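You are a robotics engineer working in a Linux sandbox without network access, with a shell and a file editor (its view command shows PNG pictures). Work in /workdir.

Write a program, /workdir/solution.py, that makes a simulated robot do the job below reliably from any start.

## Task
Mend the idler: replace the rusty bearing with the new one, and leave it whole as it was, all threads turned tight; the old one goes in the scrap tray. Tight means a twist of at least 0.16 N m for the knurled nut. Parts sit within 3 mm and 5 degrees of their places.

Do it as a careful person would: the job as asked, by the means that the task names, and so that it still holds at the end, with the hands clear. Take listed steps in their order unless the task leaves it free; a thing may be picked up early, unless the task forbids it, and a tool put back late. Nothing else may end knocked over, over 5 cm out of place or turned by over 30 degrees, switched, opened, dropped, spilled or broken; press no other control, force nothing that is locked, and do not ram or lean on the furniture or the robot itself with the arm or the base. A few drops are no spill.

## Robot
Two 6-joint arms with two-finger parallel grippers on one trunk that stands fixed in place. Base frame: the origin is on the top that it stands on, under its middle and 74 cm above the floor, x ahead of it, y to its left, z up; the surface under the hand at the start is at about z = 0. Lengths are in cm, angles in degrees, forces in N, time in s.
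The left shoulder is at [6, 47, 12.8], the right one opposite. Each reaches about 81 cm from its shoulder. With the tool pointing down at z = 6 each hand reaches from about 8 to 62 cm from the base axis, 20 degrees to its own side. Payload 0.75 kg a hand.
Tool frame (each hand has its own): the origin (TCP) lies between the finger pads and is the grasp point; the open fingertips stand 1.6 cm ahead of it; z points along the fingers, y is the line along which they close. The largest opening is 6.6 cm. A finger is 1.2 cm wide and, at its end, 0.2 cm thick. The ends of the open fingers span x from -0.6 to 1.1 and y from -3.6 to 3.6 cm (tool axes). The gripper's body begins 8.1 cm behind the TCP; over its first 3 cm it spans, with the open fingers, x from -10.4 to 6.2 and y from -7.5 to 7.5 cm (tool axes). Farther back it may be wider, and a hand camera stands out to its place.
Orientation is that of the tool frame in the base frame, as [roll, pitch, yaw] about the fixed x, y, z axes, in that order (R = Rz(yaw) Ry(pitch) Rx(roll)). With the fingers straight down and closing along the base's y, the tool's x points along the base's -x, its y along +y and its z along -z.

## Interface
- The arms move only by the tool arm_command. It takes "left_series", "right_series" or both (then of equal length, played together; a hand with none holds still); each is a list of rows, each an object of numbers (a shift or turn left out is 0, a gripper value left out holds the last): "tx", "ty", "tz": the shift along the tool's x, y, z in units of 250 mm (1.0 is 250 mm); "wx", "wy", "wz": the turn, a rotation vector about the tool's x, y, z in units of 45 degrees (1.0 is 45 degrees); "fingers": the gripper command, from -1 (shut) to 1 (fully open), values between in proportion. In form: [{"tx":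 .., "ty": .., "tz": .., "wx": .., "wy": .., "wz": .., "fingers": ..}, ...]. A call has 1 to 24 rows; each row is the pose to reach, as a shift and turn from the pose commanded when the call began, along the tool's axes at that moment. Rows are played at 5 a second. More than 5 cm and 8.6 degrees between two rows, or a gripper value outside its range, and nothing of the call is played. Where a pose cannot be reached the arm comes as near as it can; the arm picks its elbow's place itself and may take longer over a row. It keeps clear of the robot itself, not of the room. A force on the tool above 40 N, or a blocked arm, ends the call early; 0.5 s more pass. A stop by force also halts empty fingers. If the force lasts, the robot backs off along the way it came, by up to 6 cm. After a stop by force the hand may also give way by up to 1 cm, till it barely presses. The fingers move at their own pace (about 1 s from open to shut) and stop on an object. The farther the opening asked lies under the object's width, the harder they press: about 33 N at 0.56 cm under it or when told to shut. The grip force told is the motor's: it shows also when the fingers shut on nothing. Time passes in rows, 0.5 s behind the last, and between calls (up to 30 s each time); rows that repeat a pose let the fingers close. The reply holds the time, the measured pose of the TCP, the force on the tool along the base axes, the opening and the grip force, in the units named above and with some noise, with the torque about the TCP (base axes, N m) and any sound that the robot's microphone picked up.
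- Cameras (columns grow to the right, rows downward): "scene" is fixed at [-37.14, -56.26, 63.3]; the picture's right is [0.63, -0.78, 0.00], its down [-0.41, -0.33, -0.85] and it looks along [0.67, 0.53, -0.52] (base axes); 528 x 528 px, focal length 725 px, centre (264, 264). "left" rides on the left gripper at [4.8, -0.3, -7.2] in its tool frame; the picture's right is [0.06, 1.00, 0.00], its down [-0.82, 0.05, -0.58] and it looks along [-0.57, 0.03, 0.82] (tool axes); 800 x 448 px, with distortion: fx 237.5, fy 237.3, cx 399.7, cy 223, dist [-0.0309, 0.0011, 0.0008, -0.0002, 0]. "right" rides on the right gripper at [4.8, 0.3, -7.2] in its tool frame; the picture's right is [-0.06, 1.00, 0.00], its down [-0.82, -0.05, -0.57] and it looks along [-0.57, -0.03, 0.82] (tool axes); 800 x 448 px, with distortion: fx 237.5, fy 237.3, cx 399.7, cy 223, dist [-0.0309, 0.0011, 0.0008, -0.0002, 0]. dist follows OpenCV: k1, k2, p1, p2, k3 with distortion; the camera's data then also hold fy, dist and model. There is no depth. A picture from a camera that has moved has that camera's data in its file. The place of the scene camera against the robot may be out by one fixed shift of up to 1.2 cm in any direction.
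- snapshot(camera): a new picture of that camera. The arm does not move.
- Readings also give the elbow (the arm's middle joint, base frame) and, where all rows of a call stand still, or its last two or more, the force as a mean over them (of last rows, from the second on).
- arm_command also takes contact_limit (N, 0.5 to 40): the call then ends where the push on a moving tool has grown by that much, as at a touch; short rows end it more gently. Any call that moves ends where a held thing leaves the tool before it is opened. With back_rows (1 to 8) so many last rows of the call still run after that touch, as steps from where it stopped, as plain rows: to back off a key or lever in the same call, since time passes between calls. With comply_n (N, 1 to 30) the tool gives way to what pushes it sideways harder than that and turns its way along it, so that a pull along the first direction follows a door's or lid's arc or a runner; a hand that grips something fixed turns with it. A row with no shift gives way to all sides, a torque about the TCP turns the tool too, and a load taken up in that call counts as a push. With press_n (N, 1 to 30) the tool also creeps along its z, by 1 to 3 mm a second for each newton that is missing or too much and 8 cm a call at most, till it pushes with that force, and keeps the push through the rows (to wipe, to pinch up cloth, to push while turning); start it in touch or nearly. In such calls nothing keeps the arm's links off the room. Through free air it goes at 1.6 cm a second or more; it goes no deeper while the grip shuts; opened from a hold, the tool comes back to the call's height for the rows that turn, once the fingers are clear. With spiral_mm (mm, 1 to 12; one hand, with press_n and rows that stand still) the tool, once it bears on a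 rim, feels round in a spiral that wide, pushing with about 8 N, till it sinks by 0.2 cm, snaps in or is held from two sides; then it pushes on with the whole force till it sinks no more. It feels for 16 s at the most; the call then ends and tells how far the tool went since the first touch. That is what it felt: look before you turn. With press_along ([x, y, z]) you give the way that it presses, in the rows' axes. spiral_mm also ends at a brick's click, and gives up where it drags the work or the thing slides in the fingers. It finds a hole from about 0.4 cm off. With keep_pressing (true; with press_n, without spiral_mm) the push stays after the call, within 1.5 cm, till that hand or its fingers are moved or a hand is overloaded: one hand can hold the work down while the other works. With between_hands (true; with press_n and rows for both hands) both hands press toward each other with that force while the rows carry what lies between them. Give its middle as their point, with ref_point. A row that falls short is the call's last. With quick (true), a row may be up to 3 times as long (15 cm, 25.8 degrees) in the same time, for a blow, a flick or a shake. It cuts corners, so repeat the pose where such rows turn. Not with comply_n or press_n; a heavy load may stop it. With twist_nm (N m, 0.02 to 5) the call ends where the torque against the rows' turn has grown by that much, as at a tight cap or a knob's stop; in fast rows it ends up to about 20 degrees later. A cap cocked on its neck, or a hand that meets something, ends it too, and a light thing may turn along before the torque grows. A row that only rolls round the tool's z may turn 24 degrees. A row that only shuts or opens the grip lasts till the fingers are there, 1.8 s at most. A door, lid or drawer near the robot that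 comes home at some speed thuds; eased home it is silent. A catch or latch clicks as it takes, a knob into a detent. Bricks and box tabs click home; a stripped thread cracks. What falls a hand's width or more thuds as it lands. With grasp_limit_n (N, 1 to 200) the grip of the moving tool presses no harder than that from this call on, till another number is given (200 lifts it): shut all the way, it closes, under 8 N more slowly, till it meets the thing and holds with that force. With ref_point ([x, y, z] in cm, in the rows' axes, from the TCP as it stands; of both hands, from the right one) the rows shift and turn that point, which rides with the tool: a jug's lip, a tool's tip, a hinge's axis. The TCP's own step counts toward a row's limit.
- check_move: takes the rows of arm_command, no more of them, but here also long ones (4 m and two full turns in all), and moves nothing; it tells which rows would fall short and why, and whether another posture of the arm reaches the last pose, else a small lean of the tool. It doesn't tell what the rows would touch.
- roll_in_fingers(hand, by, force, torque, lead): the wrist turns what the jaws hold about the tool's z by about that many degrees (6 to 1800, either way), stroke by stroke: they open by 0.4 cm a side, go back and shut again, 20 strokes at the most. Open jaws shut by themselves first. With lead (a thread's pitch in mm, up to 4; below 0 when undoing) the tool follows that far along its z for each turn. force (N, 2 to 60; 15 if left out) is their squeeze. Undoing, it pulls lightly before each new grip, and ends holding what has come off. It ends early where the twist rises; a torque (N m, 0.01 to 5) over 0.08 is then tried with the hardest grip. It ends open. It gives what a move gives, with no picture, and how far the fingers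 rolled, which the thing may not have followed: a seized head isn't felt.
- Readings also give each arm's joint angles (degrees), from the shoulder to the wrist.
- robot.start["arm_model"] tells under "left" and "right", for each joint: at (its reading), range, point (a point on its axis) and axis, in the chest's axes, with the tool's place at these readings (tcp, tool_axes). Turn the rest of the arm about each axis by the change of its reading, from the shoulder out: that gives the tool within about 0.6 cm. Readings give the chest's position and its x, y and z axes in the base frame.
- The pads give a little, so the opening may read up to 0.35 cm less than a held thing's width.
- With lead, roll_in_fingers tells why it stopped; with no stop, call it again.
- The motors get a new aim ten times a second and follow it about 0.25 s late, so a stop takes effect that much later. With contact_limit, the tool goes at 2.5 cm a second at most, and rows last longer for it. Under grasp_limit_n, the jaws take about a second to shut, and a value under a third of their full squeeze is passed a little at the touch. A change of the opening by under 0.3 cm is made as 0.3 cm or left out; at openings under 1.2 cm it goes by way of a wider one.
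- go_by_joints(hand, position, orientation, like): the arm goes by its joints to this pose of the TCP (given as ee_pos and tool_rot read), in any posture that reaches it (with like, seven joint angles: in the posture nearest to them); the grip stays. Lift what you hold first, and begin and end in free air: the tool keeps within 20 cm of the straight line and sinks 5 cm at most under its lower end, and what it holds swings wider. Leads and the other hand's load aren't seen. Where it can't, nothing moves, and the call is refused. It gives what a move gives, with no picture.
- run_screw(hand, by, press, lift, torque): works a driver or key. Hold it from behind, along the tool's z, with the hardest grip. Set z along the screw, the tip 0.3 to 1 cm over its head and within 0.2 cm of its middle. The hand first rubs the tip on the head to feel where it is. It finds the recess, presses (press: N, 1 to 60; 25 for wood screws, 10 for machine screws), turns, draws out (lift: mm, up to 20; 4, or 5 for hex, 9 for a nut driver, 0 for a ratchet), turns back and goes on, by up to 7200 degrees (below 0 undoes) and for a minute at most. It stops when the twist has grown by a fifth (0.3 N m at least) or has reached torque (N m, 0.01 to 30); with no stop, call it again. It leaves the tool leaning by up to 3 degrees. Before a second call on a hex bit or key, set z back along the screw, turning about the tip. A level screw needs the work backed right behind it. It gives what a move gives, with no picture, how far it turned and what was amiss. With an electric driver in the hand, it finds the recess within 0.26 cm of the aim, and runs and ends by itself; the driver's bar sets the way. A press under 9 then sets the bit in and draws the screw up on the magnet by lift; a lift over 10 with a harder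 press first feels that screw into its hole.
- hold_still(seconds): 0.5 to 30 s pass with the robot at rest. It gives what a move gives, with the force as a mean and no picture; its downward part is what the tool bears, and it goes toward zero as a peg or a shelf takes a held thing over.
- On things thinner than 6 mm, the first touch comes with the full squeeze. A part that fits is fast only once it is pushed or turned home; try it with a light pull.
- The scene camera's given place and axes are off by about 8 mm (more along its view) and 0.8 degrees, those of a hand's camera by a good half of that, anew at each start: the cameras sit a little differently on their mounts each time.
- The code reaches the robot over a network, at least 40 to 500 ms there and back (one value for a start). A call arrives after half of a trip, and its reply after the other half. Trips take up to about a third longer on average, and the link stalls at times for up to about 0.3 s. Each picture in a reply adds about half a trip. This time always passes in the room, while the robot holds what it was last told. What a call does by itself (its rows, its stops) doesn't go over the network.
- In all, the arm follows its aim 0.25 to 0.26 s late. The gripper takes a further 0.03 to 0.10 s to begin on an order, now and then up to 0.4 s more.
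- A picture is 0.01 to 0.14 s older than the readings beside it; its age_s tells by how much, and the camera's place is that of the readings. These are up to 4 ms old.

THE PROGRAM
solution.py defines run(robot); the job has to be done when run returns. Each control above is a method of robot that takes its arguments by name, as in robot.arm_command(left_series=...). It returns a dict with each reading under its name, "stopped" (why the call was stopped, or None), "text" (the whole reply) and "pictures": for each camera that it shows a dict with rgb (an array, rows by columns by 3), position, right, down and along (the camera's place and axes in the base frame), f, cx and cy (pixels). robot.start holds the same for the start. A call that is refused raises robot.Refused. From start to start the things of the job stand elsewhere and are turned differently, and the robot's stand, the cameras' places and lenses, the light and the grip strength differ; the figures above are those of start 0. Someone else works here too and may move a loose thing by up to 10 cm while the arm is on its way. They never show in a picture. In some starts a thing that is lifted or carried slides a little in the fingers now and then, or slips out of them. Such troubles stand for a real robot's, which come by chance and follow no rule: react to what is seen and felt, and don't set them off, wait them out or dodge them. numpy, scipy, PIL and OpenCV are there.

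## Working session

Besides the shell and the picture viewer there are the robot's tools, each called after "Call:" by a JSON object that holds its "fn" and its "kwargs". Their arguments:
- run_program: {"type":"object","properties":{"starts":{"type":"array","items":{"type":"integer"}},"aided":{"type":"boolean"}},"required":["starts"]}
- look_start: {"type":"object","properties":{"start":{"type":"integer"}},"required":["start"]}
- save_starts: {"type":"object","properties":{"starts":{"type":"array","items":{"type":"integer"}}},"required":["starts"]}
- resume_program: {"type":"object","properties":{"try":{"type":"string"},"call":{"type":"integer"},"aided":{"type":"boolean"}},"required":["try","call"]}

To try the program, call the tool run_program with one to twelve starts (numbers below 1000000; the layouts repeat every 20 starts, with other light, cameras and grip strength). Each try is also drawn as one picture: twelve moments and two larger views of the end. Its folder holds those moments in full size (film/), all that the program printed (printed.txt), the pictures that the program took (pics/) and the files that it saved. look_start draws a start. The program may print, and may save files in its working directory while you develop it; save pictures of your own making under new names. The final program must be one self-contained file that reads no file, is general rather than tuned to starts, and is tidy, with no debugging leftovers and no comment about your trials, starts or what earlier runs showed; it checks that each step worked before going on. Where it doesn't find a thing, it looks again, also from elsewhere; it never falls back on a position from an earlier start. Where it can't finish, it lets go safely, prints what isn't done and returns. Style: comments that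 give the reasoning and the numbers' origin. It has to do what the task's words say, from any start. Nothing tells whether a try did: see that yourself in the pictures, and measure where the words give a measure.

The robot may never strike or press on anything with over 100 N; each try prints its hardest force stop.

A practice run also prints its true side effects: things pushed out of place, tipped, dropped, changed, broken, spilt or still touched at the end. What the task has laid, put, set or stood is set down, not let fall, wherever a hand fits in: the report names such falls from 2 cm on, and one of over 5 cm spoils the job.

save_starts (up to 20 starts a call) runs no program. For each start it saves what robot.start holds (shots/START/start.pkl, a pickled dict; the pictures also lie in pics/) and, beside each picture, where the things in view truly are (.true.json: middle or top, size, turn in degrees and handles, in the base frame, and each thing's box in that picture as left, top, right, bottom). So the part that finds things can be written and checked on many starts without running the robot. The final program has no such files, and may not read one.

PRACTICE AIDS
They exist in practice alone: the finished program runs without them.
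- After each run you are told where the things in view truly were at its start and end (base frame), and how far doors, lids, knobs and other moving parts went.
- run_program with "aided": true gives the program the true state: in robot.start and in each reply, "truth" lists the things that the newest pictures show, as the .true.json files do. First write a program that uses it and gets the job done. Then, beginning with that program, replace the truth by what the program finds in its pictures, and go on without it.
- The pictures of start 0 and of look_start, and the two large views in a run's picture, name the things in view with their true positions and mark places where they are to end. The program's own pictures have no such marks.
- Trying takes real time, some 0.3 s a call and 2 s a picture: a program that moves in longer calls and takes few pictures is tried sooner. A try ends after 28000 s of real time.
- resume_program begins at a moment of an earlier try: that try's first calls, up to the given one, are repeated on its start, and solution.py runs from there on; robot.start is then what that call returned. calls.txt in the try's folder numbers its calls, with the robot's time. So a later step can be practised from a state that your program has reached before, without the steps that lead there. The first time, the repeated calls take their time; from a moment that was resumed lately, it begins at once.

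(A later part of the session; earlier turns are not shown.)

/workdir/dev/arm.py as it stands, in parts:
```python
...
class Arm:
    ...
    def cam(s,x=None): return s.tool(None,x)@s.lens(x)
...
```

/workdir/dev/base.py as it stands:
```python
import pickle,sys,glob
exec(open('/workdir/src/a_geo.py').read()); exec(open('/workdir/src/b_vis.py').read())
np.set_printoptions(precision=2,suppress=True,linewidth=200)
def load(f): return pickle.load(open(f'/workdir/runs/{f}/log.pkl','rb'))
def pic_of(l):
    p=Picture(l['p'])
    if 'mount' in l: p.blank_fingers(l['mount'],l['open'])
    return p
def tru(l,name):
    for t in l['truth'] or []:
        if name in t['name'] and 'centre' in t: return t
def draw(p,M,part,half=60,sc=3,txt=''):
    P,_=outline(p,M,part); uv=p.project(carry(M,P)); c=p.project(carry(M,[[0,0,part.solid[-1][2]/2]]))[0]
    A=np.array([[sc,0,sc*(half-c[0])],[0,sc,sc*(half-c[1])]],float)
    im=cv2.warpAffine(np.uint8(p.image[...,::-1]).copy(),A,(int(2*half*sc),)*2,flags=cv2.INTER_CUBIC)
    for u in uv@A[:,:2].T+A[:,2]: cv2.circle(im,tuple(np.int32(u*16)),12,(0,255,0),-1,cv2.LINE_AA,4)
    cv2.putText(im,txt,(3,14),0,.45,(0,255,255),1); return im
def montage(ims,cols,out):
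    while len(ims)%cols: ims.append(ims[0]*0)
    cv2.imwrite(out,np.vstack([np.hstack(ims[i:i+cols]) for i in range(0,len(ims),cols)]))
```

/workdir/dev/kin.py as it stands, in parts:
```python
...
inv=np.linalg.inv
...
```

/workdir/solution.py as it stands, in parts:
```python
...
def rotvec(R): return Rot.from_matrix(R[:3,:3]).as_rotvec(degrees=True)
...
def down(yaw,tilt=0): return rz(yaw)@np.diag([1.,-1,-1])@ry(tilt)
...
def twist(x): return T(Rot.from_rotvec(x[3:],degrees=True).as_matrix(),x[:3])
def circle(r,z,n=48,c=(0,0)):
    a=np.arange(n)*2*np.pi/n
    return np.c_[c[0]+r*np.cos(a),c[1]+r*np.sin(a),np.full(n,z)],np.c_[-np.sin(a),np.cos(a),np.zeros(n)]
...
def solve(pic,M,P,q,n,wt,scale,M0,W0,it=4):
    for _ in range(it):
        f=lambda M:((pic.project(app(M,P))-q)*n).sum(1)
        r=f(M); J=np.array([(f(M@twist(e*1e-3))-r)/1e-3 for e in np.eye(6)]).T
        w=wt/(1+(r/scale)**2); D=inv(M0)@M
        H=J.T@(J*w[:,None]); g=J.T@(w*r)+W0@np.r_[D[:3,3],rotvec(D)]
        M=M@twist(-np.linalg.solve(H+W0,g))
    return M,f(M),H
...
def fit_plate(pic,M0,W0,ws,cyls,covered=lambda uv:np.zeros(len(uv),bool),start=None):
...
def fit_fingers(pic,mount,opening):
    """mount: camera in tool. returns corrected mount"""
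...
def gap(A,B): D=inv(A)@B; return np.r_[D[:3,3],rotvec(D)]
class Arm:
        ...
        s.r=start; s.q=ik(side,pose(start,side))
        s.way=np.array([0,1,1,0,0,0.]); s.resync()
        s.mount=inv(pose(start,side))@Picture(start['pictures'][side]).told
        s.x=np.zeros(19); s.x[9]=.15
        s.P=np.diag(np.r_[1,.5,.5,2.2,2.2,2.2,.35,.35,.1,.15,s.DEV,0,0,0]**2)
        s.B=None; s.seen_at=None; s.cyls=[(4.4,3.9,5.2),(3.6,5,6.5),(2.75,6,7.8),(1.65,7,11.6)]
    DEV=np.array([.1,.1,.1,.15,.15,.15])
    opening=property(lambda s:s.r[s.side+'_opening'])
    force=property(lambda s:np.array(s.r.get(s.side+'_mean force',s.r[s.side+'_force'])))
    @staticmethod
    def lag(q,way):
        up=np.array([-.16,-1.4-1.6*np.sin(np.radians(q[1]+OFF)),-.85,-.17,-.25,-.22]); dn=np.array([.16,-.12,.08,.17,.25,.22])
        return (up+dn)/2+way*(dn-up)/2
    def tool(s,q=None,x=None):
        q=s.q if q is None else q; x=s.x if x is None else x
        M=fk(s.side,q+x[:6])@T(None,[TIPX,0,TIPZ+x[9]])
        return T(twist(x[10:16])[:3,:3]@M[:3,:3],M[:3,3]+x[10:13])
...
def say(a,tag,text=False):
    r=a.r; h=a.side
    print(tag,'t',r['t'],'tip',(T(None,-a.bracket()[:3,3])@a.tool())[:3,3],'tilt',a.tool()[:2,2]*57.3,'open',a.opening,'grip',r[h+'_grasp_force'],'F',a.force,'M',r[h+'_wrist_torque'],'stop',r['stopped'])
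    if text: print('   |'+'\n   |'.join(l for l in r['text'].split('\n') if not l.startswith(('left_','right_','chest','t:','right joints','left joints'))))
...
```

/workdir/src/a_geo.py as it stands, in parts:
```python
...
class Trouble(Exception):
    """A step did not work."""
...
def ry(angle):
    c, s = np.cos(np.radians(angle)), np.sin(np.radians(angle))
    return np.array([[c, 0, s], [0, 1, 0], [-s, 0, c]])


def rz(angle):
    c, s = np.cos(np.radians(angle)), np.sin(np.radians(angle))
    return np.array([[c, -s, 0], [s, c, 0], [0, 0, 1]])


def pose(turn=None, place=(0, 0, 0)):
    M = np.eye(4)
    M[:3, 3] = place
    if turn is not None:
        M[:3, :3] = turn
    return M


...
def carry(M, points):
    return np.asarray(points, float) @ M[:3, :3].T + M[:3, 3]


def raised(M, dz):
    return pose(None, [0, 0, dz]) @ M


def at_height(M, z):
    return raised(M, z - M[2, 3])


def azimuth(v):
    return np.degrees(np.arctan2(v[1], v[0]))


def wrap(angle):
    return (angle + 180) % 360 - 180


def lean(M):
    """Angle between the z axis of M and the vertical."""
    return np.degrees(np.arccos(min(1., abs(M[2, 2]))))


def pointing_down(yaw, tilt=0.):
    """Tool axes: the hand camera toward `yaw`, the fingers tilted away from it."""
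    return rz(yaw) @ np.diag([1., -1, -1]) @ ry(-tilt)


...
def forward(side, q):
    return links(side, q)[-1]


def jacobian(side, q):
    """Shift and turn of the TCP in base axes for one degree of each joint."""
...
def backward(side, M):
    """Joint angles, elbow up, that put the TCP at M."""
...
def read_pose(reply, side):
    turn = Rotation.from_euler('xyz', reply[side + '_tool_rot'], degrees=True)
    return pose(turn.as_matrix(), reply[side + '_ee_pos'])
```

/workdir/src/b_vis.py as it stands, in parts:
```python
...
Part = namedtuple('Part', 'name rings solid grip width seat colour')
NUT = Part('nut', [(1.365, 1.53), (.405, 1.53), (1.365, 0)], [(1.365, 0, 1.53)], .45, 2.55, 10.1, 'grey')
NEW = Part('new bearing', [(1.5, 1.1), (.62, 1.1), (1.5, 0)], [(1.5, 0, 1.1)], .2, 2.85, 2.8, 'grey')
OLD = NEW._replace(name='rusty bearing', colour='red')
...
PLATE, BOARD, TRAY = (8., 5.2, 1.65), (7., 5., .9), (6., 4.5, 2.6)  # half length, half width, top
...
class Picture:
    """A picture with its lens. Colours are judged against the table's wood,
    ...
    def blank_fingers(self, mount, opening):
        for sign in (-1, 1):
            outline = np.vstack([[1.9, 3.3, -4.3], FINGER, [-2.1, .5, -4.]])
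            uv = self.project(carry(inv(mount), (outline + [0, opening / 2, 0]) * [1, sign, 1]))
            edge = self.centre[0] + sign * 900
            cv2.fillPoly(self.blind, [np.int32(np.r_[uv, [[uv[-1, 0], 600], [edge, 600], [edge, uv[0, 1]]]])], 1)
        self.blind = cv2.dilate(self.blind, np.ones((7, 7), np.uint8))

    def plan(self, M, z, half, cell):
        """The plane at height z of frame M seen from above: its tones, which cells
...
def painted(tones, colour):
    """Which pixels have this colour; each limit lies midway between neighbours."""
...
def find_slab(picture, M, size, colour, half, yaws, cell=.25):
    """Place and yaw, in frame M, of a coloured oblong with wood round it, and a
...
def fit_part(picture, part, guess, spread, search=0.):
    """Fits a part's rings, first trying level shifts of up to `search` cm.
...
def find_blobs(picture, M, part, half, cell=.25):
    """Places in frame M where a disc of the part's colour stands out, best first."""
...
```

```bash
cd /workdir && python3 - <<'EOF'
s=open('src/b_vis.py').read()
s=s.replace("(1.365, 0)], [(1.365, 0, 1.53)], .45,","(1.365, .5)], [(1.365, .5, 1.53)], .5,")
open('src/b_vis.py','w').write(s)
EOF
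cat > dev/t18.py <<'EOF'
exec(open('dev/base.py').read())
import time
ims=[]
for s in (0,2,5,7,9,14,16,17,18,19):
    L=load(f'016_start{s}'); off=L[7]['B'][:3,3]-[*tru(L[7],'bracket')['centre'][:2],0]
    for i in (8,9,10,11):
        l=L[i]; p=pic_of(l); cam=raised(l['cam'],.25); t=tru(l,'new bearing')
        if t is None: continue
        t0=time.time()
        c=np.array([*t['centre'][:2],0])+off; F=pose(None,c+[3,2,.5])
        b=find_blobs(p,inv(cam)@F,NEW,14); res=[]
        for bb in b[:3]:
            top=carry(F,bb+[0,0,1.1])
            for tilt,az in [(0,0)]+[(28,a) for a in range(0,360,60)]:
                G=pose(rz(az)@ry(tilt),top)@pose(None,[0,0,-1.1])
                M,sh=fit_part(p,NEW,inv(cam)@G,(1,1,1,15,15,.01),.5); res.append((sh,M,tilt))
        if not res: print(s,i,'none',t['centre']); continue
        res.sort(key=lambda r:-r[0]); sh,M,_=res[0]; W=cam@M
        oth=[r[0] for r in res if norm((cam@r[1])[:3,2]-W[:3,2])>.15]
        print(s,i,len(b),'err',carry(W,[0,0,.55])-off-t['centre'],'tilt',round(lean(W),1),t['tilt'],'az',round(azimuth(W[:3,2])),'share',round(sh,2),'other',round(max(oth+[0]),2),round(time.time()-t0,1))
        if i in (9,10): ims.append(draw(p,M,NEW,35,4,f'{s} {i}'))
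montage(ims,5,'tmp/a.png')
EOF
python3 dev/t18.py
```

```text
0 8 6 err [-0.27  0.16 -0.47] tilt 24.9 28 az -6 share 0.73 other 0.62 0.3
0 9 6 err [-0.39  0.3  -0.19] tilt 26.1 28 az -6 share 0.7 other 0.52 0.3
0 10 6 err [-0.18  0.27 -0.21] tilt 2.8 0 az 169 share 0.56 other 0.43 0.3
0 11 5 err [-0.31  0.24 -0.11] tilt 0.0 0 az 94 share 0.83 other 0.58 0.2
2 8 6 err [-0.38  0.17 -0.24] tilt 11.7 0 az 173 share 0.87 other 0.86 0.2
2 9 6 err [-0.37  0.08 -0.4 ] tilt 10.4 0 az 152 share 0.73 other 0.39 0.2
2 10 2 err [-0.58  0.19 -0.02] tilt 3.1 0 az -170 share 0.75 other 0.56 0.1
2 11 3 err [-0.57  0.17 -0.02] tilt 0.6 0 az 45 share 0.78 other 0.58 0.2
5 8 2 err [ 0.8   0.01 -0.45] tilt 14.7 0 az 178 share 0.85 other 0.84 0.2
5 9 3 err [0.53 0.13 0.03] tilt 2.0 0 az 163 share 0.78 other 0.66 0.4
5 10 2 err [0.58 0.24 0.07] tilt 5.5 0 az -162 share 0.71 other 0.55 0.3
5 11 1 err [0.51 0.12 0.09] tilt 3.4 0 az 122 share 0.78 other 0.58 0.1
7 8 6 err [ 0.26  0.11 -0.96] tilt 24.0 26 az -72 share 0.83 other 0.62 0.3
7 9 5 err [ 0.12  0.18 -0.49] tilt 24.9 26 az -69 share 0.75 other 0.46 0.3
7 10 5 err [ 0.04  0.34 -0.33] tilt 25.3 26 az -73 share 0.73 other 0.42 0.3
7 11 2 err [-0.01  0.18 -0.28] tilt 25.3 26 az -70 share 0.76 other 0.43 0.2
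9 8 6 err [-0.25 -0.12 -0.94] tilt 22.4 24 az -90 share 0.83 other 0.67 0.3
9 9 6 err [-0.4  -0.12 -0.47] tilt 22.6 24 az -86 share 0.75 other 0.52 0.3
9 10 4 err [-0.43 -0.03 -0.3 ] tilt 24.6 24 az -85 share 0.69 other 0.59 0.3
9 11 4 err [-0.52 -0.23 -0.38] tilt 22.9 24 az -82 share 0.71 other 0.4 0.3
14 8 6 err [-0.2   0.15 -0.41] tilt 2.5 0 az 10 share 0.97 other 0.92 0.3
14 9 6 err [-0.15  0.09 -0.5 ] tilt 15.2 0 az 165 share 0.7 other 0.69 0.3
14 10 6 err [-0.34  0.24 -0.34] tilt 5.1 0 az -119 share 0.72 other 0.59 0.3
14 11 3 err [-0.43  0.09 -0.37] tilt 1.7 0 az 73 share 0.74 other 0.6 0.3
16 8 1 err [ 0.01 -0.22 -0.25] tilt 22.0 20 az 91 share 0.89 other 0.87 0.1
16 9 1 err [ 0.15 -0.11 -0.38] tilt 14.5 20 az 164 share 0.77 other 0.63 0.1
16 10 5 err [0.04 0.18 0.11] tilt 25.7 20 az -132 share 0.81 other 0.78 0.2
16 11 4 err [-0.   -0.   -0.05] tilt 19.4 20 az -155 share 0.75 other 0.36 0.3
17 8 5 err [ 0.01 -0.06 -0.26] tilt 18.1 26 az 65 share 0.81 other 0.75 0.2
17 9 6 err [ 0.22  0.1  -0.15] tilt 26.1 26 az -177 share 0.84 other 0.61 0.2
17 10 1 err [ 0.13  0.49 -0.21] tilt 3.9 0 az -113 share 0.69 other 0.43 0.1
17 11 1 err [ 0.02  0.35 -0.36] tilt 1.8 0 az 3 share 0.7 other 0.47 0.1
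18 8 1 err [-0.3   0.01 -0.79] tilt 32.9 39 az 110 share 0.72 other 0.62 0.1
18 9 1 err [-0.39  0.1  -0.32] tilt 35.4 39 az 115 share 0.68 other 0.5 0.1
18 10 6 err [-0.51  0.2  -0.14] tilt 37.6 39 az 111 share 0.69 other 0.42 0.2
18 11 2 err [-0.52  0.03 -0.35] tilt 25.9 39 az 111 share 0.62 other 0.6 0.1
19 8 5 err [-0.05 -0.   -0.28] tilt 3.2 0 az 12 share 0.88 other 0.83 0.2
19 9 4 err [ 0.05  0.12 -0.37] tilt 16.5 0 az -171 share 0.74 other 0.71 0.2
19 10 3 err [-0.14  0.11 -0.25] tilt 3.7 0 az -138 share 0.75 other 0.56 0.2
19 11 4 err [-0.09  0.03 -0.34] tilt 1.0 0 az 131 share 0.65 other 0.55 0.2
```

View /workdir/tmp/a.png

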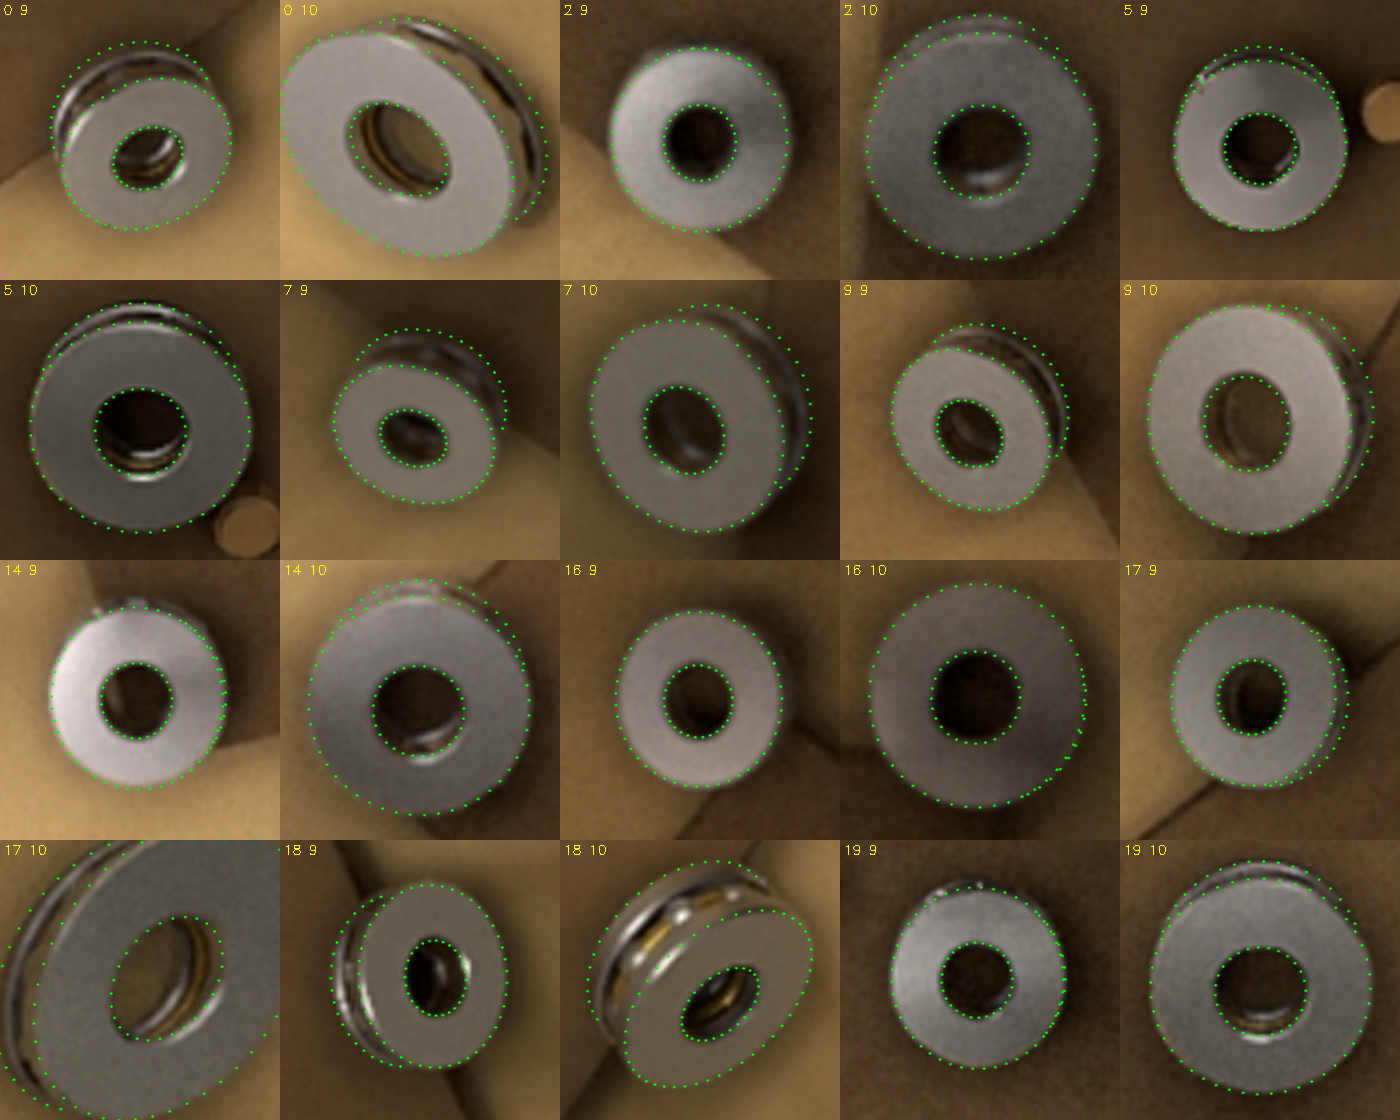

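```bash
cd /workdir && python3 - <<'EOF'
s=open('src/b_vis.py').read()
s=s.replace("[(1.365, 1.53), (.405, 1.53), (1.365, .5)], [(1.365, .5, 1.53)], .5,","[(1.365, 1.53), (.405, 1.53)], [(1.365, .5, 1.53)], .6,")
s=s.replace("[(1.5, 1.1), (.62, 1.1), (1.5, 0)], [(1.5, 0, 1.1)], .2,","[(1.48, 1.1), (.62, 1.1)], [(1.48, 0, 1.1)], .25,")
open('src/b_vis.py','w').write(s)
EOF
cat > dev/t19.py <<'EOF'
exec(open('dev/base.py').read())
import json,time
for s in range(20):
    TR={}
    for f in glob.glob(f'shots/{s}/pics/*.true.json'):
        d=json.load(open(f)); d=d if isinstance(d,list) else d.get('things',d)
        for t in d: TR[t['name']]=t
    st=pickle.load(open(f'shots/{s}/start.pkl','rb')); p=Picture(st['pictures']['scene']); F=pose(None,[25,0,0]); out=[]; t0=time.time()
    for n,size,col in (('idler bracket',PLATE,'green'),('scrap tray',TRAY,'red'),('spares board',BOARD,'brown')):
        M,sc=find_slab(p,inv(p.told)@F,size,col,50,range(0,180,15),.5); M=F@M
        if n in TR: out.append(f"{n[-5:]} {M[:2,3]-TR[n]['centre'][:2]} {(azimuth(M[:2,0])-TR[n]['yaw']+90)%180-90:4.0f} {sc:.2f}")
        else: out.append(f'{n[-5:]} unseen {sc:.2f}')
    print(s,' | '.join(out),round(time.time()-t0,1))
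for s in (0,2,5,7,9,14,16,17,18,19):
    L=load(f'016_start{s}'); out=[]
    for i,n,size,col in ((0,'spares board',BOARD,'brown'),(8,'spares board',BOARD,'brown'),(9,'spares board',BOARD,'brown'),(2,'scrap tray',TRAY,'red'),(15,'scrap tray',TRAY,'red')):
        l=L[i]; p=pic_of(l); t=tru(l,n); F=pose(None,[*t['centre'][:2],0])
        M,sc=find_slab(p,inv(raised(l['cam'],.25))@F,size,col,30,range(0,180,10),.4); out.append(f"{i} {M[:2,3]} {(azimuth(M[:2,0])-t['yaw']+90)%180-90:3.0f} {sc:.2f}")
    print(s,' | '.join(out))
EOF
python3 dev/t19.py; ls runs/011_start1/pics | head -8; ls runs/011_start1/pics | wc -l; head -5 runs/011_start1/calls.txt; df -h /workdir | tail -1; du -sh runs
```

```text
0 acket [-0.5 -1.5]    4 0.55 |  tray [ 0.2 -0.3]   -9 0.77 | board [-0.6 -1.3]   -7 0.77 0.3
1 acket [1.7 0.9]   -5 0.57 |  tray [ 2.9 -1. ]   -1 0.74 | board [ -8.7 -59.7]   -4 0.23 0.3
2 acket [-0.1  0.1]    7 0.51 |  tray [0.2 0.4]    3 0.85 | board [-0.8  0.1]    7 0.72 0.3
3 acket [-0.4  2.6]   -4 0.60 |  tray [-1.   2.2]   -8 0.40 | board [0.3 2.7]   -6 0.71 0.3
4 acket [-2.5  1.3]   -3 0.55 |  tray [-1.9  1.9]    1 0.82 | board [-2.1  2.9]   -5 0.75 0.3
5 acket [-2.  -2.7]   -3 0.41 |  tray [-2.7 -2.9]    2 0.83 | board [-1.1 -2.6]    3 0.77 0.3
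6 acket [-0.8 -1.7]   -6 0.51 |  tray [-0.3 -1. ]    2 0.82 | board [-1. -2.]    1 0.79 0.3
7 acket [0.  2.7]    3 0.50 |  tray [-1.5  3.9]    5 0.78 | board [1.  1.3]    9 0.65 0.3
8 acket [0.5 3.3]   -3 0.53 |  tray [1.  3.1]   -6 0.84 | board [1.2 4.4]   -6 0.74 0.3
9 acket [-0.1  1.7]    1 0.57 |  tray [0.7 1.6]   -8 0.78 | board [ 0.5 -1.4]   87 0.39 0.3
10 acket [-0.9 -2.7]   -4 0.69 |  tray [0.1 0.4]    2 0.74 | board [-0.6 -0.1]    4 0.56 0.3
11 acket [1.3 2.1]    5 0.52 |  tray [1.1 2.4]    9 0.83 | board [1.6 1.8]   -2 0.27 0.3
12 acket [-2.   2.2]    7 0.58 |  tray [-1.2  2.7]    0 0.81 | board [-1.3  1.4]    5 0.64 0.3
13 acket [-2.   1.5]    1 0.54 |  tray [-2.   1.8]   -4 0.81 | board [-1.7  1.5]   -3 0.83 0.3
14 acket [-1.2  0.2]    3 0.54 |  tray [-0.7 -0.2]    2 0.79 | board [-4.1 -1.3]   87 0.40 0.3
15 acket [-0.1 -1.6]   -3 0.55 |  tray [-0.7 -1.8]   -5 0.82 | board [-0.5 -2.2]   -7 0.73 0.3
16 acket [0.5 0.2]    2 0.53 |  tray [1.3 0.3]    1 0.81 | board [1.1 0.7]    6 0.77 0.3
17 acket [-0.6  0.8]   -7 0.55 |  tray [-0.7  1. ]   -5 0.77 | board [-0.7 -0.1]   -4 0.28 0.3
18 acket [-1.7  0.7]   -5 0.50 |  tray [-2.1  1. ]    0 0.86 | board [-2.1  1.5]   -6 0.76 0.3
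19 acket [ 1.4 -3.2]   -3 0.79 |  tray [ 4.9 -0.6]    1 0.21 | board [ 3.1 -2.4]   -1 0.68 0.3
0 0 [-2.4 -0.4]  -2 0.91 | 8 [1.2 0.4]  -2 0.65 | 9 [ 1.6 -0. ]   8 0.44 | 2 [-1.6 -0.4]   6 0.88 | 15 [ 0.4 -0.4]  -4 0.89
2 0 [-2.8 -0.8]  -3 0.84 | 8 [0.8 0.8]  -3 0.76 | 9 [0.8 0.4]  -3 0.69 | 2 [-1.2 -0. ]   3 0.90 | 15 [ 0.4 -0.4]   3 0.91
5 0 [-0.  4.]   3 0.48 | 8 [ 1.2 -0.8]   3 0.82 | 9 [ 1.2 -0.4]   3 0.77 | 2 [-1.6 -0. ]   2 0.91 | 15 [ 0.4 -0.4]   2 0.92
7 0 [-0.  -0.8]  -1 0.89 | 8 [ 0.4 -0.4]  -1 0.71 | 9 [-0. -0.]  -1 0.62 | 2 [-3.6  0.4]   5 0.93 | 15 [ 0.8 -0.8]  -5 0.89
9 0 [-4.  -2.8]   7 0.82 | 8 [-0.4  1.2]  -3 0.87 | 9 [-0.4  1.2]  -3 0.81 | 2 [ 1.2 -1.6]   2 0.90 | 15 [0.4 0.4]   2 0.94
14 0 [-1.2 -2.8]  -3 0.89 | 8 [-0.   0.4]  -3 0.77 | 9 [-0.4  0.4]  -3 0.61 | 2 [-0.4 -0.8]   2 0.93 | 15 [ 0.4 -0. ]   2 0.89
16 0 [ 0.4 -1.2]  -4 0.85 | 8 [-0.4  0.4]  -4 0.87 | 9 [-0.4 -0. ]  -4 0.84 | 2 [ 1.6 -1.6]   1 0.92 | 15 [0.4 0.4]   1 0.93
17 0 [ 1.6 -0.4]  -4 0.85 | 8 [-0.4 -0.4]  -4 0.87 | 9 [-0.4 -0.4]  -4 0.80 | 2 [-2.  -0.4]   5 0.89 | 15 [ 0.4 -0.4]  -5 0.89
18 0 [-2.  -1.6]  -1 0.91 | 8 [-0.   0.4]  -1 0.75 | 9 [-0.4  0.8]  -1 0.67 | 2 [ 2. -2.]  -5 0.88 | 15 [-0.   0.8]  -5 0.92
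19 0 [-1.6  0.4]  -6 0.81 | 8 [0.8 0.4]  -6 0.80 | 9 [0.8 0.8]   4 0.76 | 2 [3.2 0.8]   1 0.80 | 15 [-0.8  0.8]   1 0.93
000_left.json
000_left.png
000_right.json
000_right.png
000_scene.json
000_scene.png
002_left.json
002_left.png
104
1 3.6 s arm_command
2 3.8 s snapshot
3 6.3 s arm_command
4 6.4 s snapshot
5 9.6 s arm_command
/dev/vda        252G  3.3G   78G   5% /
1.6G	runs
```

```bash
cd /workdir && grep -rhoE "stop [a-z].{0,140}" runs/*/printed.txt | sed -E 's/[0-9.]+/N/g' | sort | uniq -c | sort -rn | head -12; cat runs/015_start1/printed.txt | cut -c1-220 | head -40
```

```text
      3 stop stopped in row N (right hand): the held thing left the tool; the commanded pose is now the measured one
      2 stop stopped in row N (left hand): the held thing left the tool; the commanded pose is now the measured one
      2 stop stopped in row N (left hand): the arm was blocked; the commanded pose is now the measured one
      1 stop the grip shut on nothing
      1 stop stopped in row N (right hand): the force on the tool passed its limit at N N (the readings are from after the stop); the commanded pose is n
shut t 243.2 tip [-0.08  0.    0.01] tilt [ 1.77 -1.2 ] open 2.86 grip 33.5 F [ 0.42 -5.34 -1.32] M [0.0, -0.11, 0.05] stop None
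up 1.2 t 247.9 tip [-0.1   0.15  0.57] tilt [ 1.7  -0.72] open 2.84 grip 32.7 F [  2.4  -5.2 -10.6] M [-0.35, -0.05, -0.16] stop None
   extra [-0.01 -0.37 -0.19 -0.06  0.27  0.  ]
    true rusty bearing [21.3, 5.2, 3.9] yaw -134.0 tilt 0 [3.3, 4.5]
up 2.4 t 252.7 tip [-0.17  0.24  1.77] tilt [ 1.7 -0.4] open 2.76 grip 32.6 F [  2.7  -6.5 -13.9] M [-0.1, -0.05, -0.1] stop None
   extra [ 0.02 -0.77 -0.35 -0.19  0.36  0.  ]
    true rusty bearing [21.3, 5.2, 5.1] yaw -141.0 tilt 1 [4.5, 5.6]
up 3.6 t 257.6 tip [-0.21  0.27  3.23] tilt [ 1.7  -0.71] open 2.76 grip 33.4 F [  3.4  -8.5 -11.9] M [-0.05, 0.01, -0.12] stop None
   extra [ 0.02 -0.91 -0.58 -0.25  0.44  0.  ]
    true rusty bearing [21.3, 5.2, 6.5] yaw -141.0 tilt 1 [6.0, 7.1]
opened t 259.8 tip [-0.18  0.12  4.19] tilt [ 2.01 -1.66] open 3.96 grip 0.1 F [ 0.   -0.47 -7.64] M [-0.25, -0.13, -0.06] stop None
    true rusty bearing [21.3, 5.2, 6.5] yaw -141.0 tilt 1 [6.0, 7.1]
shut t 261.6 tip [-0.09  0.04  4.26] tilt [ 2.22 -1.89] open 1.16 grip 33.2 F [ 0.56 -0.82 -3.61] M [-0.31, -0.07, 0.04] stop None
up 4.8 t 266.2 tip [-0.29  0.34  4.87] tilt [ 1.75 -0.92] open 1.16 grip 33.2 F [  1.8  -1.9 -10.6] M [0.29, 0.15, -0.18] stop None
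   extra [ 0.03 -0.73 -0.78 -0.3   0.3   0.  ]
    true rusty bearing [21.1, 5.3, 6.5] yaw -142.0 tilt 1 [6.0, 7.1]
```

```bash
cd /workdir && cat > src/c_arm.py <<'EOF'


# ------------------------------------------------------------------- one arm

class Slipped(Trouble):
    """The held part has left the fingers."""


class Arm:
    """One arm, steered by where its fingertips truly are.

    A Kalman filter on sightings of the bracket estimates `errors`: 0-5 the joints'
    zero offsets, 6-8 the camera's turn on its mount, 9 the hand's length, 10-15 the
    shift and turn that remain in the present posture, 16-18 the bracket's shift and
    yaw. The joints trail their commands by gravity and friction; `lag` leads them
    by as much, so it has to know the `way` that each joint last turned.
    """
    POSTURE = np.array([.1, .1, .1, .15, .15, .15])
    SPRING = np.radians([43, 265, 227, 10, 37, 10])  # N m for a degree between command and reading
    REACH = 59.3  # shoulder to wrist; the elbow is straight at 60.6

    def __init__(self, robot, side):
        self.robot, self.side = robot, side
        self.part = self.held = self.anchor = self.sighted_at = None
        self.load = 0.
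        self.way = np.array([0, 1, 1, 0, 0, 0.])
        self.take(robot.start)
        self.resync()
        self.mount = inv(read_pose(robot.start, side)) @ Picture(robot.start['pictures'][side]).told
        self.errors = np.zeros(19)
        self.errors[9] = .15
        self.doubt = np.diag(np.r_[1, .5, .5, 2.2, 2.2, 2.2, .35, .35, .1, .15, self.POSTURE, 2, 2, 6] ** 2)

    # Where things are

    def tool(self, errors=None):
        e = self.errors if errors is None else errors
        M = forward(self.side, self.q + e[:6]) @ pose(None, TIP + [0, 0, e[9]])
        return pose(twist(e[10:16])[:3, :3] @ M[:3, :3], M[:3, 3] + e[10:13])

    def lens(self, errors=None):
        e = self.errors if errors is None else errors
        return twist(np.r_[0, 0, 0, e[6:9]]) @ pose(None, -TIP) @ self.mount

    def camera(self, errors=None):
        return self.tool(errors) @ self.lens(errors)

    def bracket(self, errors=None):
        e = self.errors if errors is None else errors
        return self.anchor @ pose(rz(e[18]), [e[16], e[17], 0])

    def on_shaft(self, z):
        return pose(None, self.bracket()[:3, 3] + [0, 0, z])

    def joints_for(self, M):
        e = self.errors
        M = pose(twist(e[10:16])[:3, :3].T @ M[:3, :3], M[:3, 3] - e[10:13])
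        return backward(self.side, M @ pose(None, -TIP - [0, 0, e[9]])) - e[:6]

    def heading(self, place):
        """The yaw at which the wrist is in the middle of its roll."""
        return azimuth(SHOULDER[self.side][:2] - place[:2])

    def reaches(self, M, spare=0.):
        elbow = np.radians(self.joints_for(M)[2] - KINK)
        return elbow > 0 and (UPPER_ARM + FOREARM) * np.cos(elbow / 2) < self.REACH - spare

    def leaned_in(self, M, spare=0.):
        """M, turned about the fingertips as far as it takes to reach it."""
        axis = rz(self.heading(M[:3, 3])) @ [0, 1, 0]
        for tilt in range(0, 46):
            leaned = pose(twist(np.r_[0, 0, 0, tilt * axis])[:3, :3] @ M[:3, :3], M[:3, 3])
            if self.reaches(leaned, spare):
                return leaned
        raise Trouble(f'the {self.side} arm cannot reach {np.round(M[:3, 3])}')

    # Seeing

    def snap(self):
        picture = Picture(self.robot.snapshot(camera=self.side)['pictures'][self.side])
        picture.blank_fingers(self.mount, self.opening)
        return picture

    def sight(self, picture, cylinders, moved=.03, start=None):
        """Updates `errors` from the bracket's plate, which may have slid by about
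        `moved` since it was last seen. Tells whether the plate was found."""
        if self.sighted_at is not None:
            # What was learnt about one posture fades over some 25 cm of travel.
            keep = np.exp(-.03 - norm(gap(self.sighted_at, self.tool()) * [1, 1, 1, .2, .2, .2]) / 25)
            fade = np.r_[np.ones(10), np.full(6, keep), np.ones(3)]
            self.errors, self.doubt = self.errors * fade, self.doubt * np.outer(fade, fade)
            self.doubt[10:16, 10:16] += np.diag(self.POSTURE ** 2) * (1 - keep ** 2)
        self.sighted_at = self.tool()
        doubt = self.doubt + np.diag(np.r_[np.zeros(16), moved, moved, 8 * moved] ** 2)

        def expected(errors):
            return inv(self.camera(errors)) @ self.bracket(errors)

        guess = expected(self.errors)
        J = np.array([gap(guess, expected(self.errors + e * 1e-3)) / 1e-3 for e in np.eye(19)]).T
        S = J @ doubt @ J.T
        start, spans = (guess, (6, 3, 2)) if start is None else (start, (10, 6, 3, 2))
        M, information, found = fit_plate(picture, start, guess, inv(S), spans, cylinders)
        if found:
            gain = doubt @ J.T @ inv(S)
            for _ in range(3):
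                self.errors = self.errors + gain @ gap(expected(self.errors), M)
            self.doubt = doubt - gain @ (S - inv(inv(S) + information)) @ gain.T
        return found

    # Commands

    def take(self, reply):
        self.q = backward(self.side, read_pose(reply, self.side))
        self.opening, self.stopped = reply[self.side + '_opening'], reply.get('stopped')
        self.twist = reply[self.side + '_wrist_torque'][2]

    def check_grip(self):
        if self.part and self.opening < self.part.width - .5:
            name, self.part, self.load = self.part.name, None, 0.
            self.resync()
            raise Slipped(f'the {name} slipped out of the {self.side} hand')

    def give(self, q):
        """Degrees by which the joints give way to 1 N pulling the hand down."""
        return np.degrees(jacobian(self.side, q)[2]) / 100 / self.SPRING

    def lag(self, q, way):
        """Command minus reading, measured in slow moves of each joint both ways."""
        back = np.array([-.16, -1.4 - 1.6 * np.sin(np.radians(q[1] + KINK)), -.85, -.17, -.25, -.22])
        forth = np.array([.16, -.12, .08, .17, .25, .22])
        return (back + forth) / 2 + way * (forth - back) / 2 + self.load * self.give(q)

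    def resync(self):
        self.command = self.q + self.lag(self.q, self.way)

    def call(self, rows, **options):
        self.take(self.robot.arm_command(**{self.side + '_series': rows}, **options))
        if self.stopped:
            self.resync()
        self.check_grip()

    def send(self, commands, quick=False):
        """Plays joint commands, with rows put between where a step would be refused."""
        path, last = [], self.command
        for q in commands:
            step = gap(forward(self.side, last), forward(self.side, q))
            count = int(max(norm(step[:3]) / 4.5, norm(step[3:]) / (24 if quick else 8))) + 1
            path += list(np.linspace(last, q, count + 1)[1:])
            last = q
        for first in range(0, len(path), 24):
            origin = forward(self.side, self.command)
            steps = [gap(origin, forward(self.side, q)) / [25, 25, 25, 45, 45, 45] for q in path[first:first + 24]]
            self.command = path[first:first + 24][-1]
            self.call([dict(zip(('tx', 'ty', 'tz', 'wx', 'wy', 'wz'), step.tolist())) for step in steps], quick=quick)
            if self.stopped:
                return
        if np.abs(self.command - self.q).max() > 8:
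            self.resync()

    def play(self, poses, free=True):
        """Takes the fingertips through these poses. In free air, a miss at the end
        means that the command is not where it was thought to be."""
        commands, last, command, run = [], self.q, self.command, np.zeros(6)
        for q in map(self.joints_for, poses):
            q[5] = np.clip(last[5] + wrap(q[5] - last[5]), -ROLL_LIMIT, ROLL_LIMIT)
            moves = np.abs(q - last) > .02
            way = np.where(moves, np.sign(q - last), self.way)
            run = np.where(way == self.way, run, 0) + np.abs(q - last) * moves
            self.way, last = way, np.where(moves, q, last)
            command = np.where(moves, q + self.lag(q, way), command)
            command[2] = max(command[2], KINK + 6)
            commands.append(command)
        self.send(commands + [command])
        if free and not self.stopped:
            miss = self.q + self.lag(self.q, self.way) - self.command
            self.command = np.clip(self.command + miss * (run > .3) * np.where(np.abs(miss) > .5, .8, .3),
                                   self.q + self.lag(self.q, -1) - .5, self.q + self.lag(self.q, 1) + .5)

    def line(self, A, B, step):
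        """Poses from A to B, easing in and out. The roll goes the way round that
        stays within the wrist's range."""
        rolls = [self.joints_for(M)[5] for M in (A, B)]
        A, B = A @ pose(rz(-rolls[0])), B @ pose(rz(-rolls[1]))
        d = gap(A, B)
        count = int(max(norm(d[:3]) / step, (norm(d[3:]) + abs(rolls[1] - rolls[0])) / 7)) + 1
        shares = np.arange(1, count + 1) / count
        if count > 2:
            shares = np.r_[.4 / count, shares[:-1], 1 - .45 / count, 1 - .15 / count, 1]
        return [A @ twist(d * k) @ pose(rz(rolls[0] + k * (rolls[1] - rolls[0]))) for k in shares]

    def move(self, goal, step=1., free=True):
        self.play(self.line(self.tool(), goal, step), free)

    def settle(self, goal, level=.05, upright=.12, tries=6):
        """Nudges the fingertips to within `level` sideways and `upright` in height."""
        for _ in range(tries):
            miss = gap(self.tool(), goal)
            if norm(miss[:2]) < level and abs(miss[2]) < upright and norm(miss[3:5]) < 15 * level:
                return
            self.nudge(goal, upright)

    def nudge(self, goal, upright):
        """Each joint that is stirred adds scatter, more so if it has to turn back,
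        so the set of joints with the least expected miss is chosen."""
        weight = np.array([1, 1, .06 / upright, .08, .08, .03])
        J, now = jacobian(self.side, self.q) * weight[:, None], self.tool()
        miss = np.r_[goal[:3, 3] - now[:3, 3], rotvec(goal @ inv(now))] * weight
        options = []
        for choice in range(1, 64):
            used, d = (choice >> np.arange(6) & 1) > 0, np.zeros(6)
            d[used] = np.linalg.solve(J[:, used].T @ J[:, used] + 3e-4 * np.eye(used.sum()), J[:, used].T @ miss)
            scatter = np.where(np.sign(d) == self.way, 1, 1.5) * [.06, .09, .1, .07, .12, .1] * used
            options.append((norm(J @ d - miss) ** 2 + norm(J * scatter) ** 2, choice, d))
        d = min(options)[2]
        way = np.where(d != 0, np.sign(d), self.way)
        change = .85 * d + .9 * (self.lag(self.q, way) - self.lag(self.q, self.way))
        self.way = way
        self.send([self.command + k * change for k in (.7, 1, 1)])

    def lower(self, goal, step=.15, slack=.22):
        """Goes down to the goal in steps. Tells whether something bore the hand first."""
        z = self.tool()[2, 3]
        while z > goal[2, 3] + .01:
            z = max(z - step, goal[2, 3])
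            self.play([at_height(goal, z)], free=False)
            if self.stopped or self.tool()[2, 3] > z + slack:
                return True
        return False

    def roll(self, by, step=20., **options):
        """Turns the last joint alone, clockwise from above, and tells how far it went."""
        before = self.q[5]
        by = np.clip(before + by, -ROLL_LIMIT, ROLL_LIMIT) - before
        count = min(int(abs(by) / step) + 1, 23)
        self.command = self.command + [0, 0, 0, 0, 0, by]
        self.way[5] = np.sign(by)
        self.call([dict(wz=float(by * min(k / count, 1) / 45)) for k in range(1, count + 2)], **options)
        return self.q[5] - before

    def jaws(self, width, **options):
        self.call([dict(fingers=float(np.clip(width / 3.3 - 1, -1, 1)))] * 3, **options)

    def grip(self, part, newtons):
        """Shuts on a part, and tells whether the jaws stopped at its width."""
        self.jaws(0, grasp_limit_n=newtons)
        self.part = part if abs(self.opening - part.width) < .3 else None
        return self.part is not None

    def release(self, width):
        self.part = None
        self.jaws(width)
        self.load = 0.
EOF
cat > src/d_job.py <<'EOF'


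# ------------------------------------------------------------------- the job

FULL_GRIP = 200  # lifts the limit: about 33 N


class Job:
    CELL, EXTENT = .5, 70  # the map of the table, centred on the robot

    def __init__(self, robot):
        self.robot = robot
        self.arms = {side: Arm(robot, side) for side in SHOULDER}
        self.main = self.helper = self.board = self.tray = None
        self.mounted = [OLD, STACK, NUT]
        self.lying = {}  # part's name: its last known pose off the shaft
        self.parts = {part.name: part for part in (NUT, STACK, OLD, NEW)}
        self.reserved = []
        cells = int(2 * self.EXTENT / self.CELL) + 1
        self.wood, self.paper = np.zeros((2, cells, cells), bool)
        self.leaflet = np.full((cells, cells), 99.)

    # Keeping clear

    def cell(self, P):
        index = np.round((np.asarray(P)[..., :2] + self.EXTENT) / self.CELL).astype(int).clip(0, len(self.wood) - 1)
        return index[..., 1], index[..., 0]

    def chart(self, picture, camera):
        """Adds a picture to the map of bare wood and of the leaflet's white card."""
        tones, seen, _ = picture.plan(inv(camera), 0, self.EXTENT, self.CELL)
        self.wood |= seen & painted(tones, 'wood')
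        self.paper |= seen & painted(tones, 'grey') & (tones[0] > -.3)
        card = cv2.morphologyEx(np.uint8(self.paper & ~self.wood), cv2.MORPH_CLOSE, np.ones((9, 9)))
        card = cv2.morphologyEx(card, cv2.MORPH_OPEN, np.ones((21, 21))) > 0
        if card.any():
            self.leaflet = (distance_transform_edt(~card) - distance_transform_edt(card)) * self.CELL

    def cylinders(self):
        """What stands on the plate, as (radius, from, to)."""
        return SHAFT + [(r, part.seat + a, part.seat + b) for part in self.mounted for r, a, b in part.solid]

    def obstacles(self, arm, but=None):
        """Rounded boxes as (frame, half length, half width, corner radius, top)."""
        boxes = [(np.eye(4), 0, 0, 6.5, 12), (np.eye(4), 0, 0, 3.5, 80)]  # the robot's post
        boxes += [(pose(None, at * [1, 1, 0]), 0, 0, 11, 14) for at in SHOULDER.values()]
        bracket = (arm if arm.anchor is not None else self.main).bracket()
        boxes += [(bracket, *PLATE[:2], 0, PLATE[2])] + [(bracket, 0, 0, r, top) for r, _, top in self.cylinders()]
        if self.tray is not None:
            boxes.append((self.tray, *TRAY[:2], 0, TRAY[2]))
        if self.board is not None:
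            boxes += [(self.board, *BOARD[:2], 0, BOARD[2]), (self.board, 0, 0, .6, 1.5)]  # and its peg
        for name, M in self.lying.items():
            if self.parts[name] not in (but, arm.part):
                boxes += [(pose(None, [*M[:2, 3], 0]), 0, 0, r, M[2, 3] + top) for r, _, top in self.parts[name].solid]
        return boxes

    def clearance(self, P, boxes):
        """Distance from each point to the nearest obstacle."""
        # The leaflet leans back by half its height; a third is counted on.
        least = np.where(P[:, 2] < 29, self.leaflet[self.cell(P)] + P[:, 2] / 3, 99)
        for frame, length, width, radius, top in boxes:
            beside = norm(np.maximum(np.abs(carry(inv(frame), P)[:, :2]) - [length, width], 0), axis=1) - radius
            least = np.minimum(least, np.maximum(beside, P[:, 2] - top))
        return least

    @staticmethod
    def hand(opening):
        """Points on the hand, from the fingertips: fingers, rail and both camera housings."""
        y = opening / 2
        half = [(x, y + out, z) for z, out, wide in ((0, .2, .5), (-1.5, 1, .9), (-3, 1.7, 1.4), (-6, 3.4, 2.2))
                for x in (-wide, wide)]
        half += [(x, y, -9.6) for x in (-3, 0, 3) for y in (2.5, 5, 7.5)]
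        half += [(x, y, z) for x, z in ((-10.8, -9.6), (-8.5, -9.6), (-6, -9.6), (4, -7.5), (6, -7.5)) for y in (.8, 2.4)]
        return np.vstack([half, np.multiply(half, [1, -1, 1])])

    def room(self, arm, poses):
        """The least clearance of the hand and what it holds over these poses."""
        P = self.hand(arm.opening)
        if arm.part:
            P = np.vstack([P] + [carry(arm.held, circle(k * arm.part.solid[0][0], 0, 10)[0]) for k in (.3, 1)])
        return self.clearance(np.vstack([carry(M, P) for M in poses]), self.obstacles(arm)).min()

    def go(self, arm, goal):
        """Up, across and down, no higher than it takes to clear everything."""
        start, step = arm.tool(), 1.5 if arm.part else 3
        for z in np.arange(max(start[2, 3], goal[2, 3]), 60, 1.):
            ends = [arm.leaned_in(at_height(M, z), -.4) for M in (start, goal)]
            if self.room(arm, arm.line(*ends, 1.5)) > 1 or z > 26:
                break
        stops = [start] + [M for M, end in zip(ends, (start, goal)) if z - end[2, 3] > .5] + [goal]
        arm.play([M for A, B in zip(stops, stops[1:]) for M in arm.line(A, B, step)])
        if norm(gap(arm.tool(), goal)[:3]) > .8:
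            arm.move(goal)
        if norm(gap(arm.tool(), goal)[:3]) > 2:
            raise Trouble(f'the {arm.side} arm did not get to {np.round(goal[:3, 3])}')

    def rest(self, arm):
        self.go(arm, pose(pointing_down(180), [30, SHOULDER[arm.side][1], 24]))

    # Looking

    def view(self, arm, place, back, height, swing=0):
        """Takes a picture from `back` beside a place and `height` above the table."""
        yaw = arm.heading(place) + swing
        for _ in range(60):
            # The fingers leave the picture free up to 25 degrees ahead of the tool's axis.
            turn = pointing_down(yaw, max(0, azimuth([height, back]) - 18))
            goal = pose(turn, [*place[:2], height] + rz(yaw) @ [back, 0, 0] - turn @ arm.lens()[:3, 3])
            if not arm.reaches(goal, 2.5):
                back += 1
            elif self.room(arm, [goal]) < 1.5:
                height += 1
            else:
                self.go(arm, goal)
                return arm.snap()
        raise Trouble(f'the {arm.side} hand has no view of {np.round(place)}')

    def sight(self, arm, moved=.03, needed=True):
        """Takes a picture and finds the bracket in it, wider afield if it has slid."""
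        picture, cylinders = arm.snap(), self.cylinders()
        if arm.part is STACK:
            z = (arm.tool() @ arm.held)[2, 3]
            cylinders += [(r, z + a, z + b) for r, a, b in STACK.solid]
        if not arm.sight(picture, cylinders, moved) and needed:
            M = inv(arm.camera()) @ arm.bracket()
            slab, _ = find_slab(picture, M, PLATE, 'green', 14, range(-24, 25, 3))
            if not arm.sight(picture, cylinders, 1., M @ slab):
                raise Trouble('the bracket is not where it was')
        return picture

    def spot_slab(self, picture, camera, near, size, colour, half):
        """Pose and score of the plate, the board or the tray around a place."""
        around, cell = pose(None, [*near[:2], 0]), .5 if half > 30 else .3
        M, _ = find_slab(picture, inv(camera) @ around, size, colour, half, range(0, 180, 12), cell)
        fine, score = find_slab(picture, inv(camera) @ around @ M, size, colour, 13, range(-8, 9, 2))
        return around @ M @ fine, score

    def seek_slab(self, arm, first, size, colour, name):
        """Looks for a slab at `first`, then all over this arm's side of the table."""
        side = np.sign(SHOULDER[arm.side][1])
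        for place in [first[:2, 3]] + [np.array([x, side * y]) for y in (30, 10) for x in (28, 12, 40)]:
            for _ in range(2):
                picture = self.view(arm, place, 9, 32)
                M, score = self.spot_slab(picture, arm.camera(), place, size, colour, 30)
                if score > .35 and norm(M[:2, 3] - place) < 7:
                    return picture, M
                if score < .2:
                    break
                place = M[:2, 3]
        raise Trouble(f'the {name} was not found')

    def calibrate(self, arm, first):
        """Three views of the bracket from different sides fix the arm's errors."""
        picture, arm.anchor = self.seek_slab(arm, first, PLATE, 'green', 'idler')
        good, fingers_seen = 0, False
        for swing in (None, 40, -40, 0, 20, -20):
            if swing is not None:
                picture = self.view(arm, arm.bracket()[:3, 3], 9, 26, swing)
            mount = None if fingers_seen else fit_fingers(picture, arm.mount, arm.opening)
            if mount is not None:
                arm.mount, fingers_seen = mount, True
            M = inv(arm.camera()) @ arm.bracket()
            start = M @ find_slab(picture, M, PLATE, 'green', 14, range(-8, 9, 2))[0]
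            if fingers_seen and arm.sight(picture, self.cylinders(), 0., start):
                good += 1
                if good > 1:
                    self.chart(picture, arm.camera())
            if good == 3:
                return
        raise Trouble(f'the {arm.side} hand could not be calibrated')

    def survey(self):
        """Finds the idler, the tray and the spare, and maps the table."""
        scene = Picture(self.robot.start['pictures']['scene'])
        idler, self.tray, self.board = (self.spot_slab(scene, scene.told, (25, 0), *slab, 50)[0]
                                        for slab in ((PLATE, 'green'), (TRAY, 'red'), (BOARD, 'brown')))
        self.helper, self.main = sorted(self.arms.values(), key=lambda arm: -norm(idler[:3, 3] - SHOULDER[arm.side]))
        self.main.anchor = idler
        for arm in self.helper, self.main:
            self.calibrate(arm, self.main.bracket())
            if arm is self.helper:
                self.main.anchor = arm.bracket()
            if arm is self.nearest(self.tray):
                picture, self.tray = self.seek_slab(arm, self.tray, TRAY, 'red', 'scrap tray')
            else:
                picture, self.board = self.seek_slab(arm, self.board, BOARD, 'brown', 'spares board')
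            self.chart(picture, arm.camera())
            self.chart(self.view(arm, np.array([16, SHOULDER[arm.side][1] / 3]), 6, 34), arm.camera())
            self.rest(arm)
        self.helper, self.main = sorted(self.arms.values(), key=lambda arm: -norm(arm.bracket()[:3, 3] - SHOULDER[arm.side]))
        self.lying[NEW.name] = self.board
        self.search(self.nearest(self.board), NEW)
        self.rest(self.nearest(self.board))

    def nearest(self, M):
        return self.arms['left' if M[1, 3] > 0 else 'right']

    def spot(self, picture, camera, part, near, half):
        """The pose of a part that lies anyhow within `half` of a place, or None."""
        around, top, fits = pose(None, [*near[:2], .4]), part.solid[-1][2], []
        axes = [np.eye(3)] + [rz(yaw) @ ry(30) for yaw in range(0, 360, 90) if part is not STACK]
        for blob in find_blobs(picture, inv(camera) @ around, part, half):
            place = carry(around, blob)
            if self.leaflet[self.cell(place)] < -2:
                continue
            for axis in axes:
                guess = pose(axis, place + [0, 0, top]) @ pose(None, [0, 0, -top])
                slant = 1 if part is STACK else 15
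                M, share = fit_part(picture, part, inv(camera) @ guess, (1, 1, .5, slant, slant, .01), .6)
                if -1.2 < (camera @ M)[2, 3] < 2:
                    fits.append((share, camera @ M))
        share, M = max(fits, key=lambda fit: fit[0], default=(0, None))
        return M if share > (.4 if part is STACK else .68) else None

    def search(self, arm, part):
        """Looks for a part where it was last known, then in a ring around that."""
        near = self.lying[part.name][:3, 3]
        looks = [(near, 24, 0), (near, 20, 50), (near, 20, -50)]
        looks += [(near + rz(yaw) @ [reach, 0, 0], 24, 0) for reach in (12, 24) for yaw in range(0, 360, 60)]
        for place, height, swing in looks:
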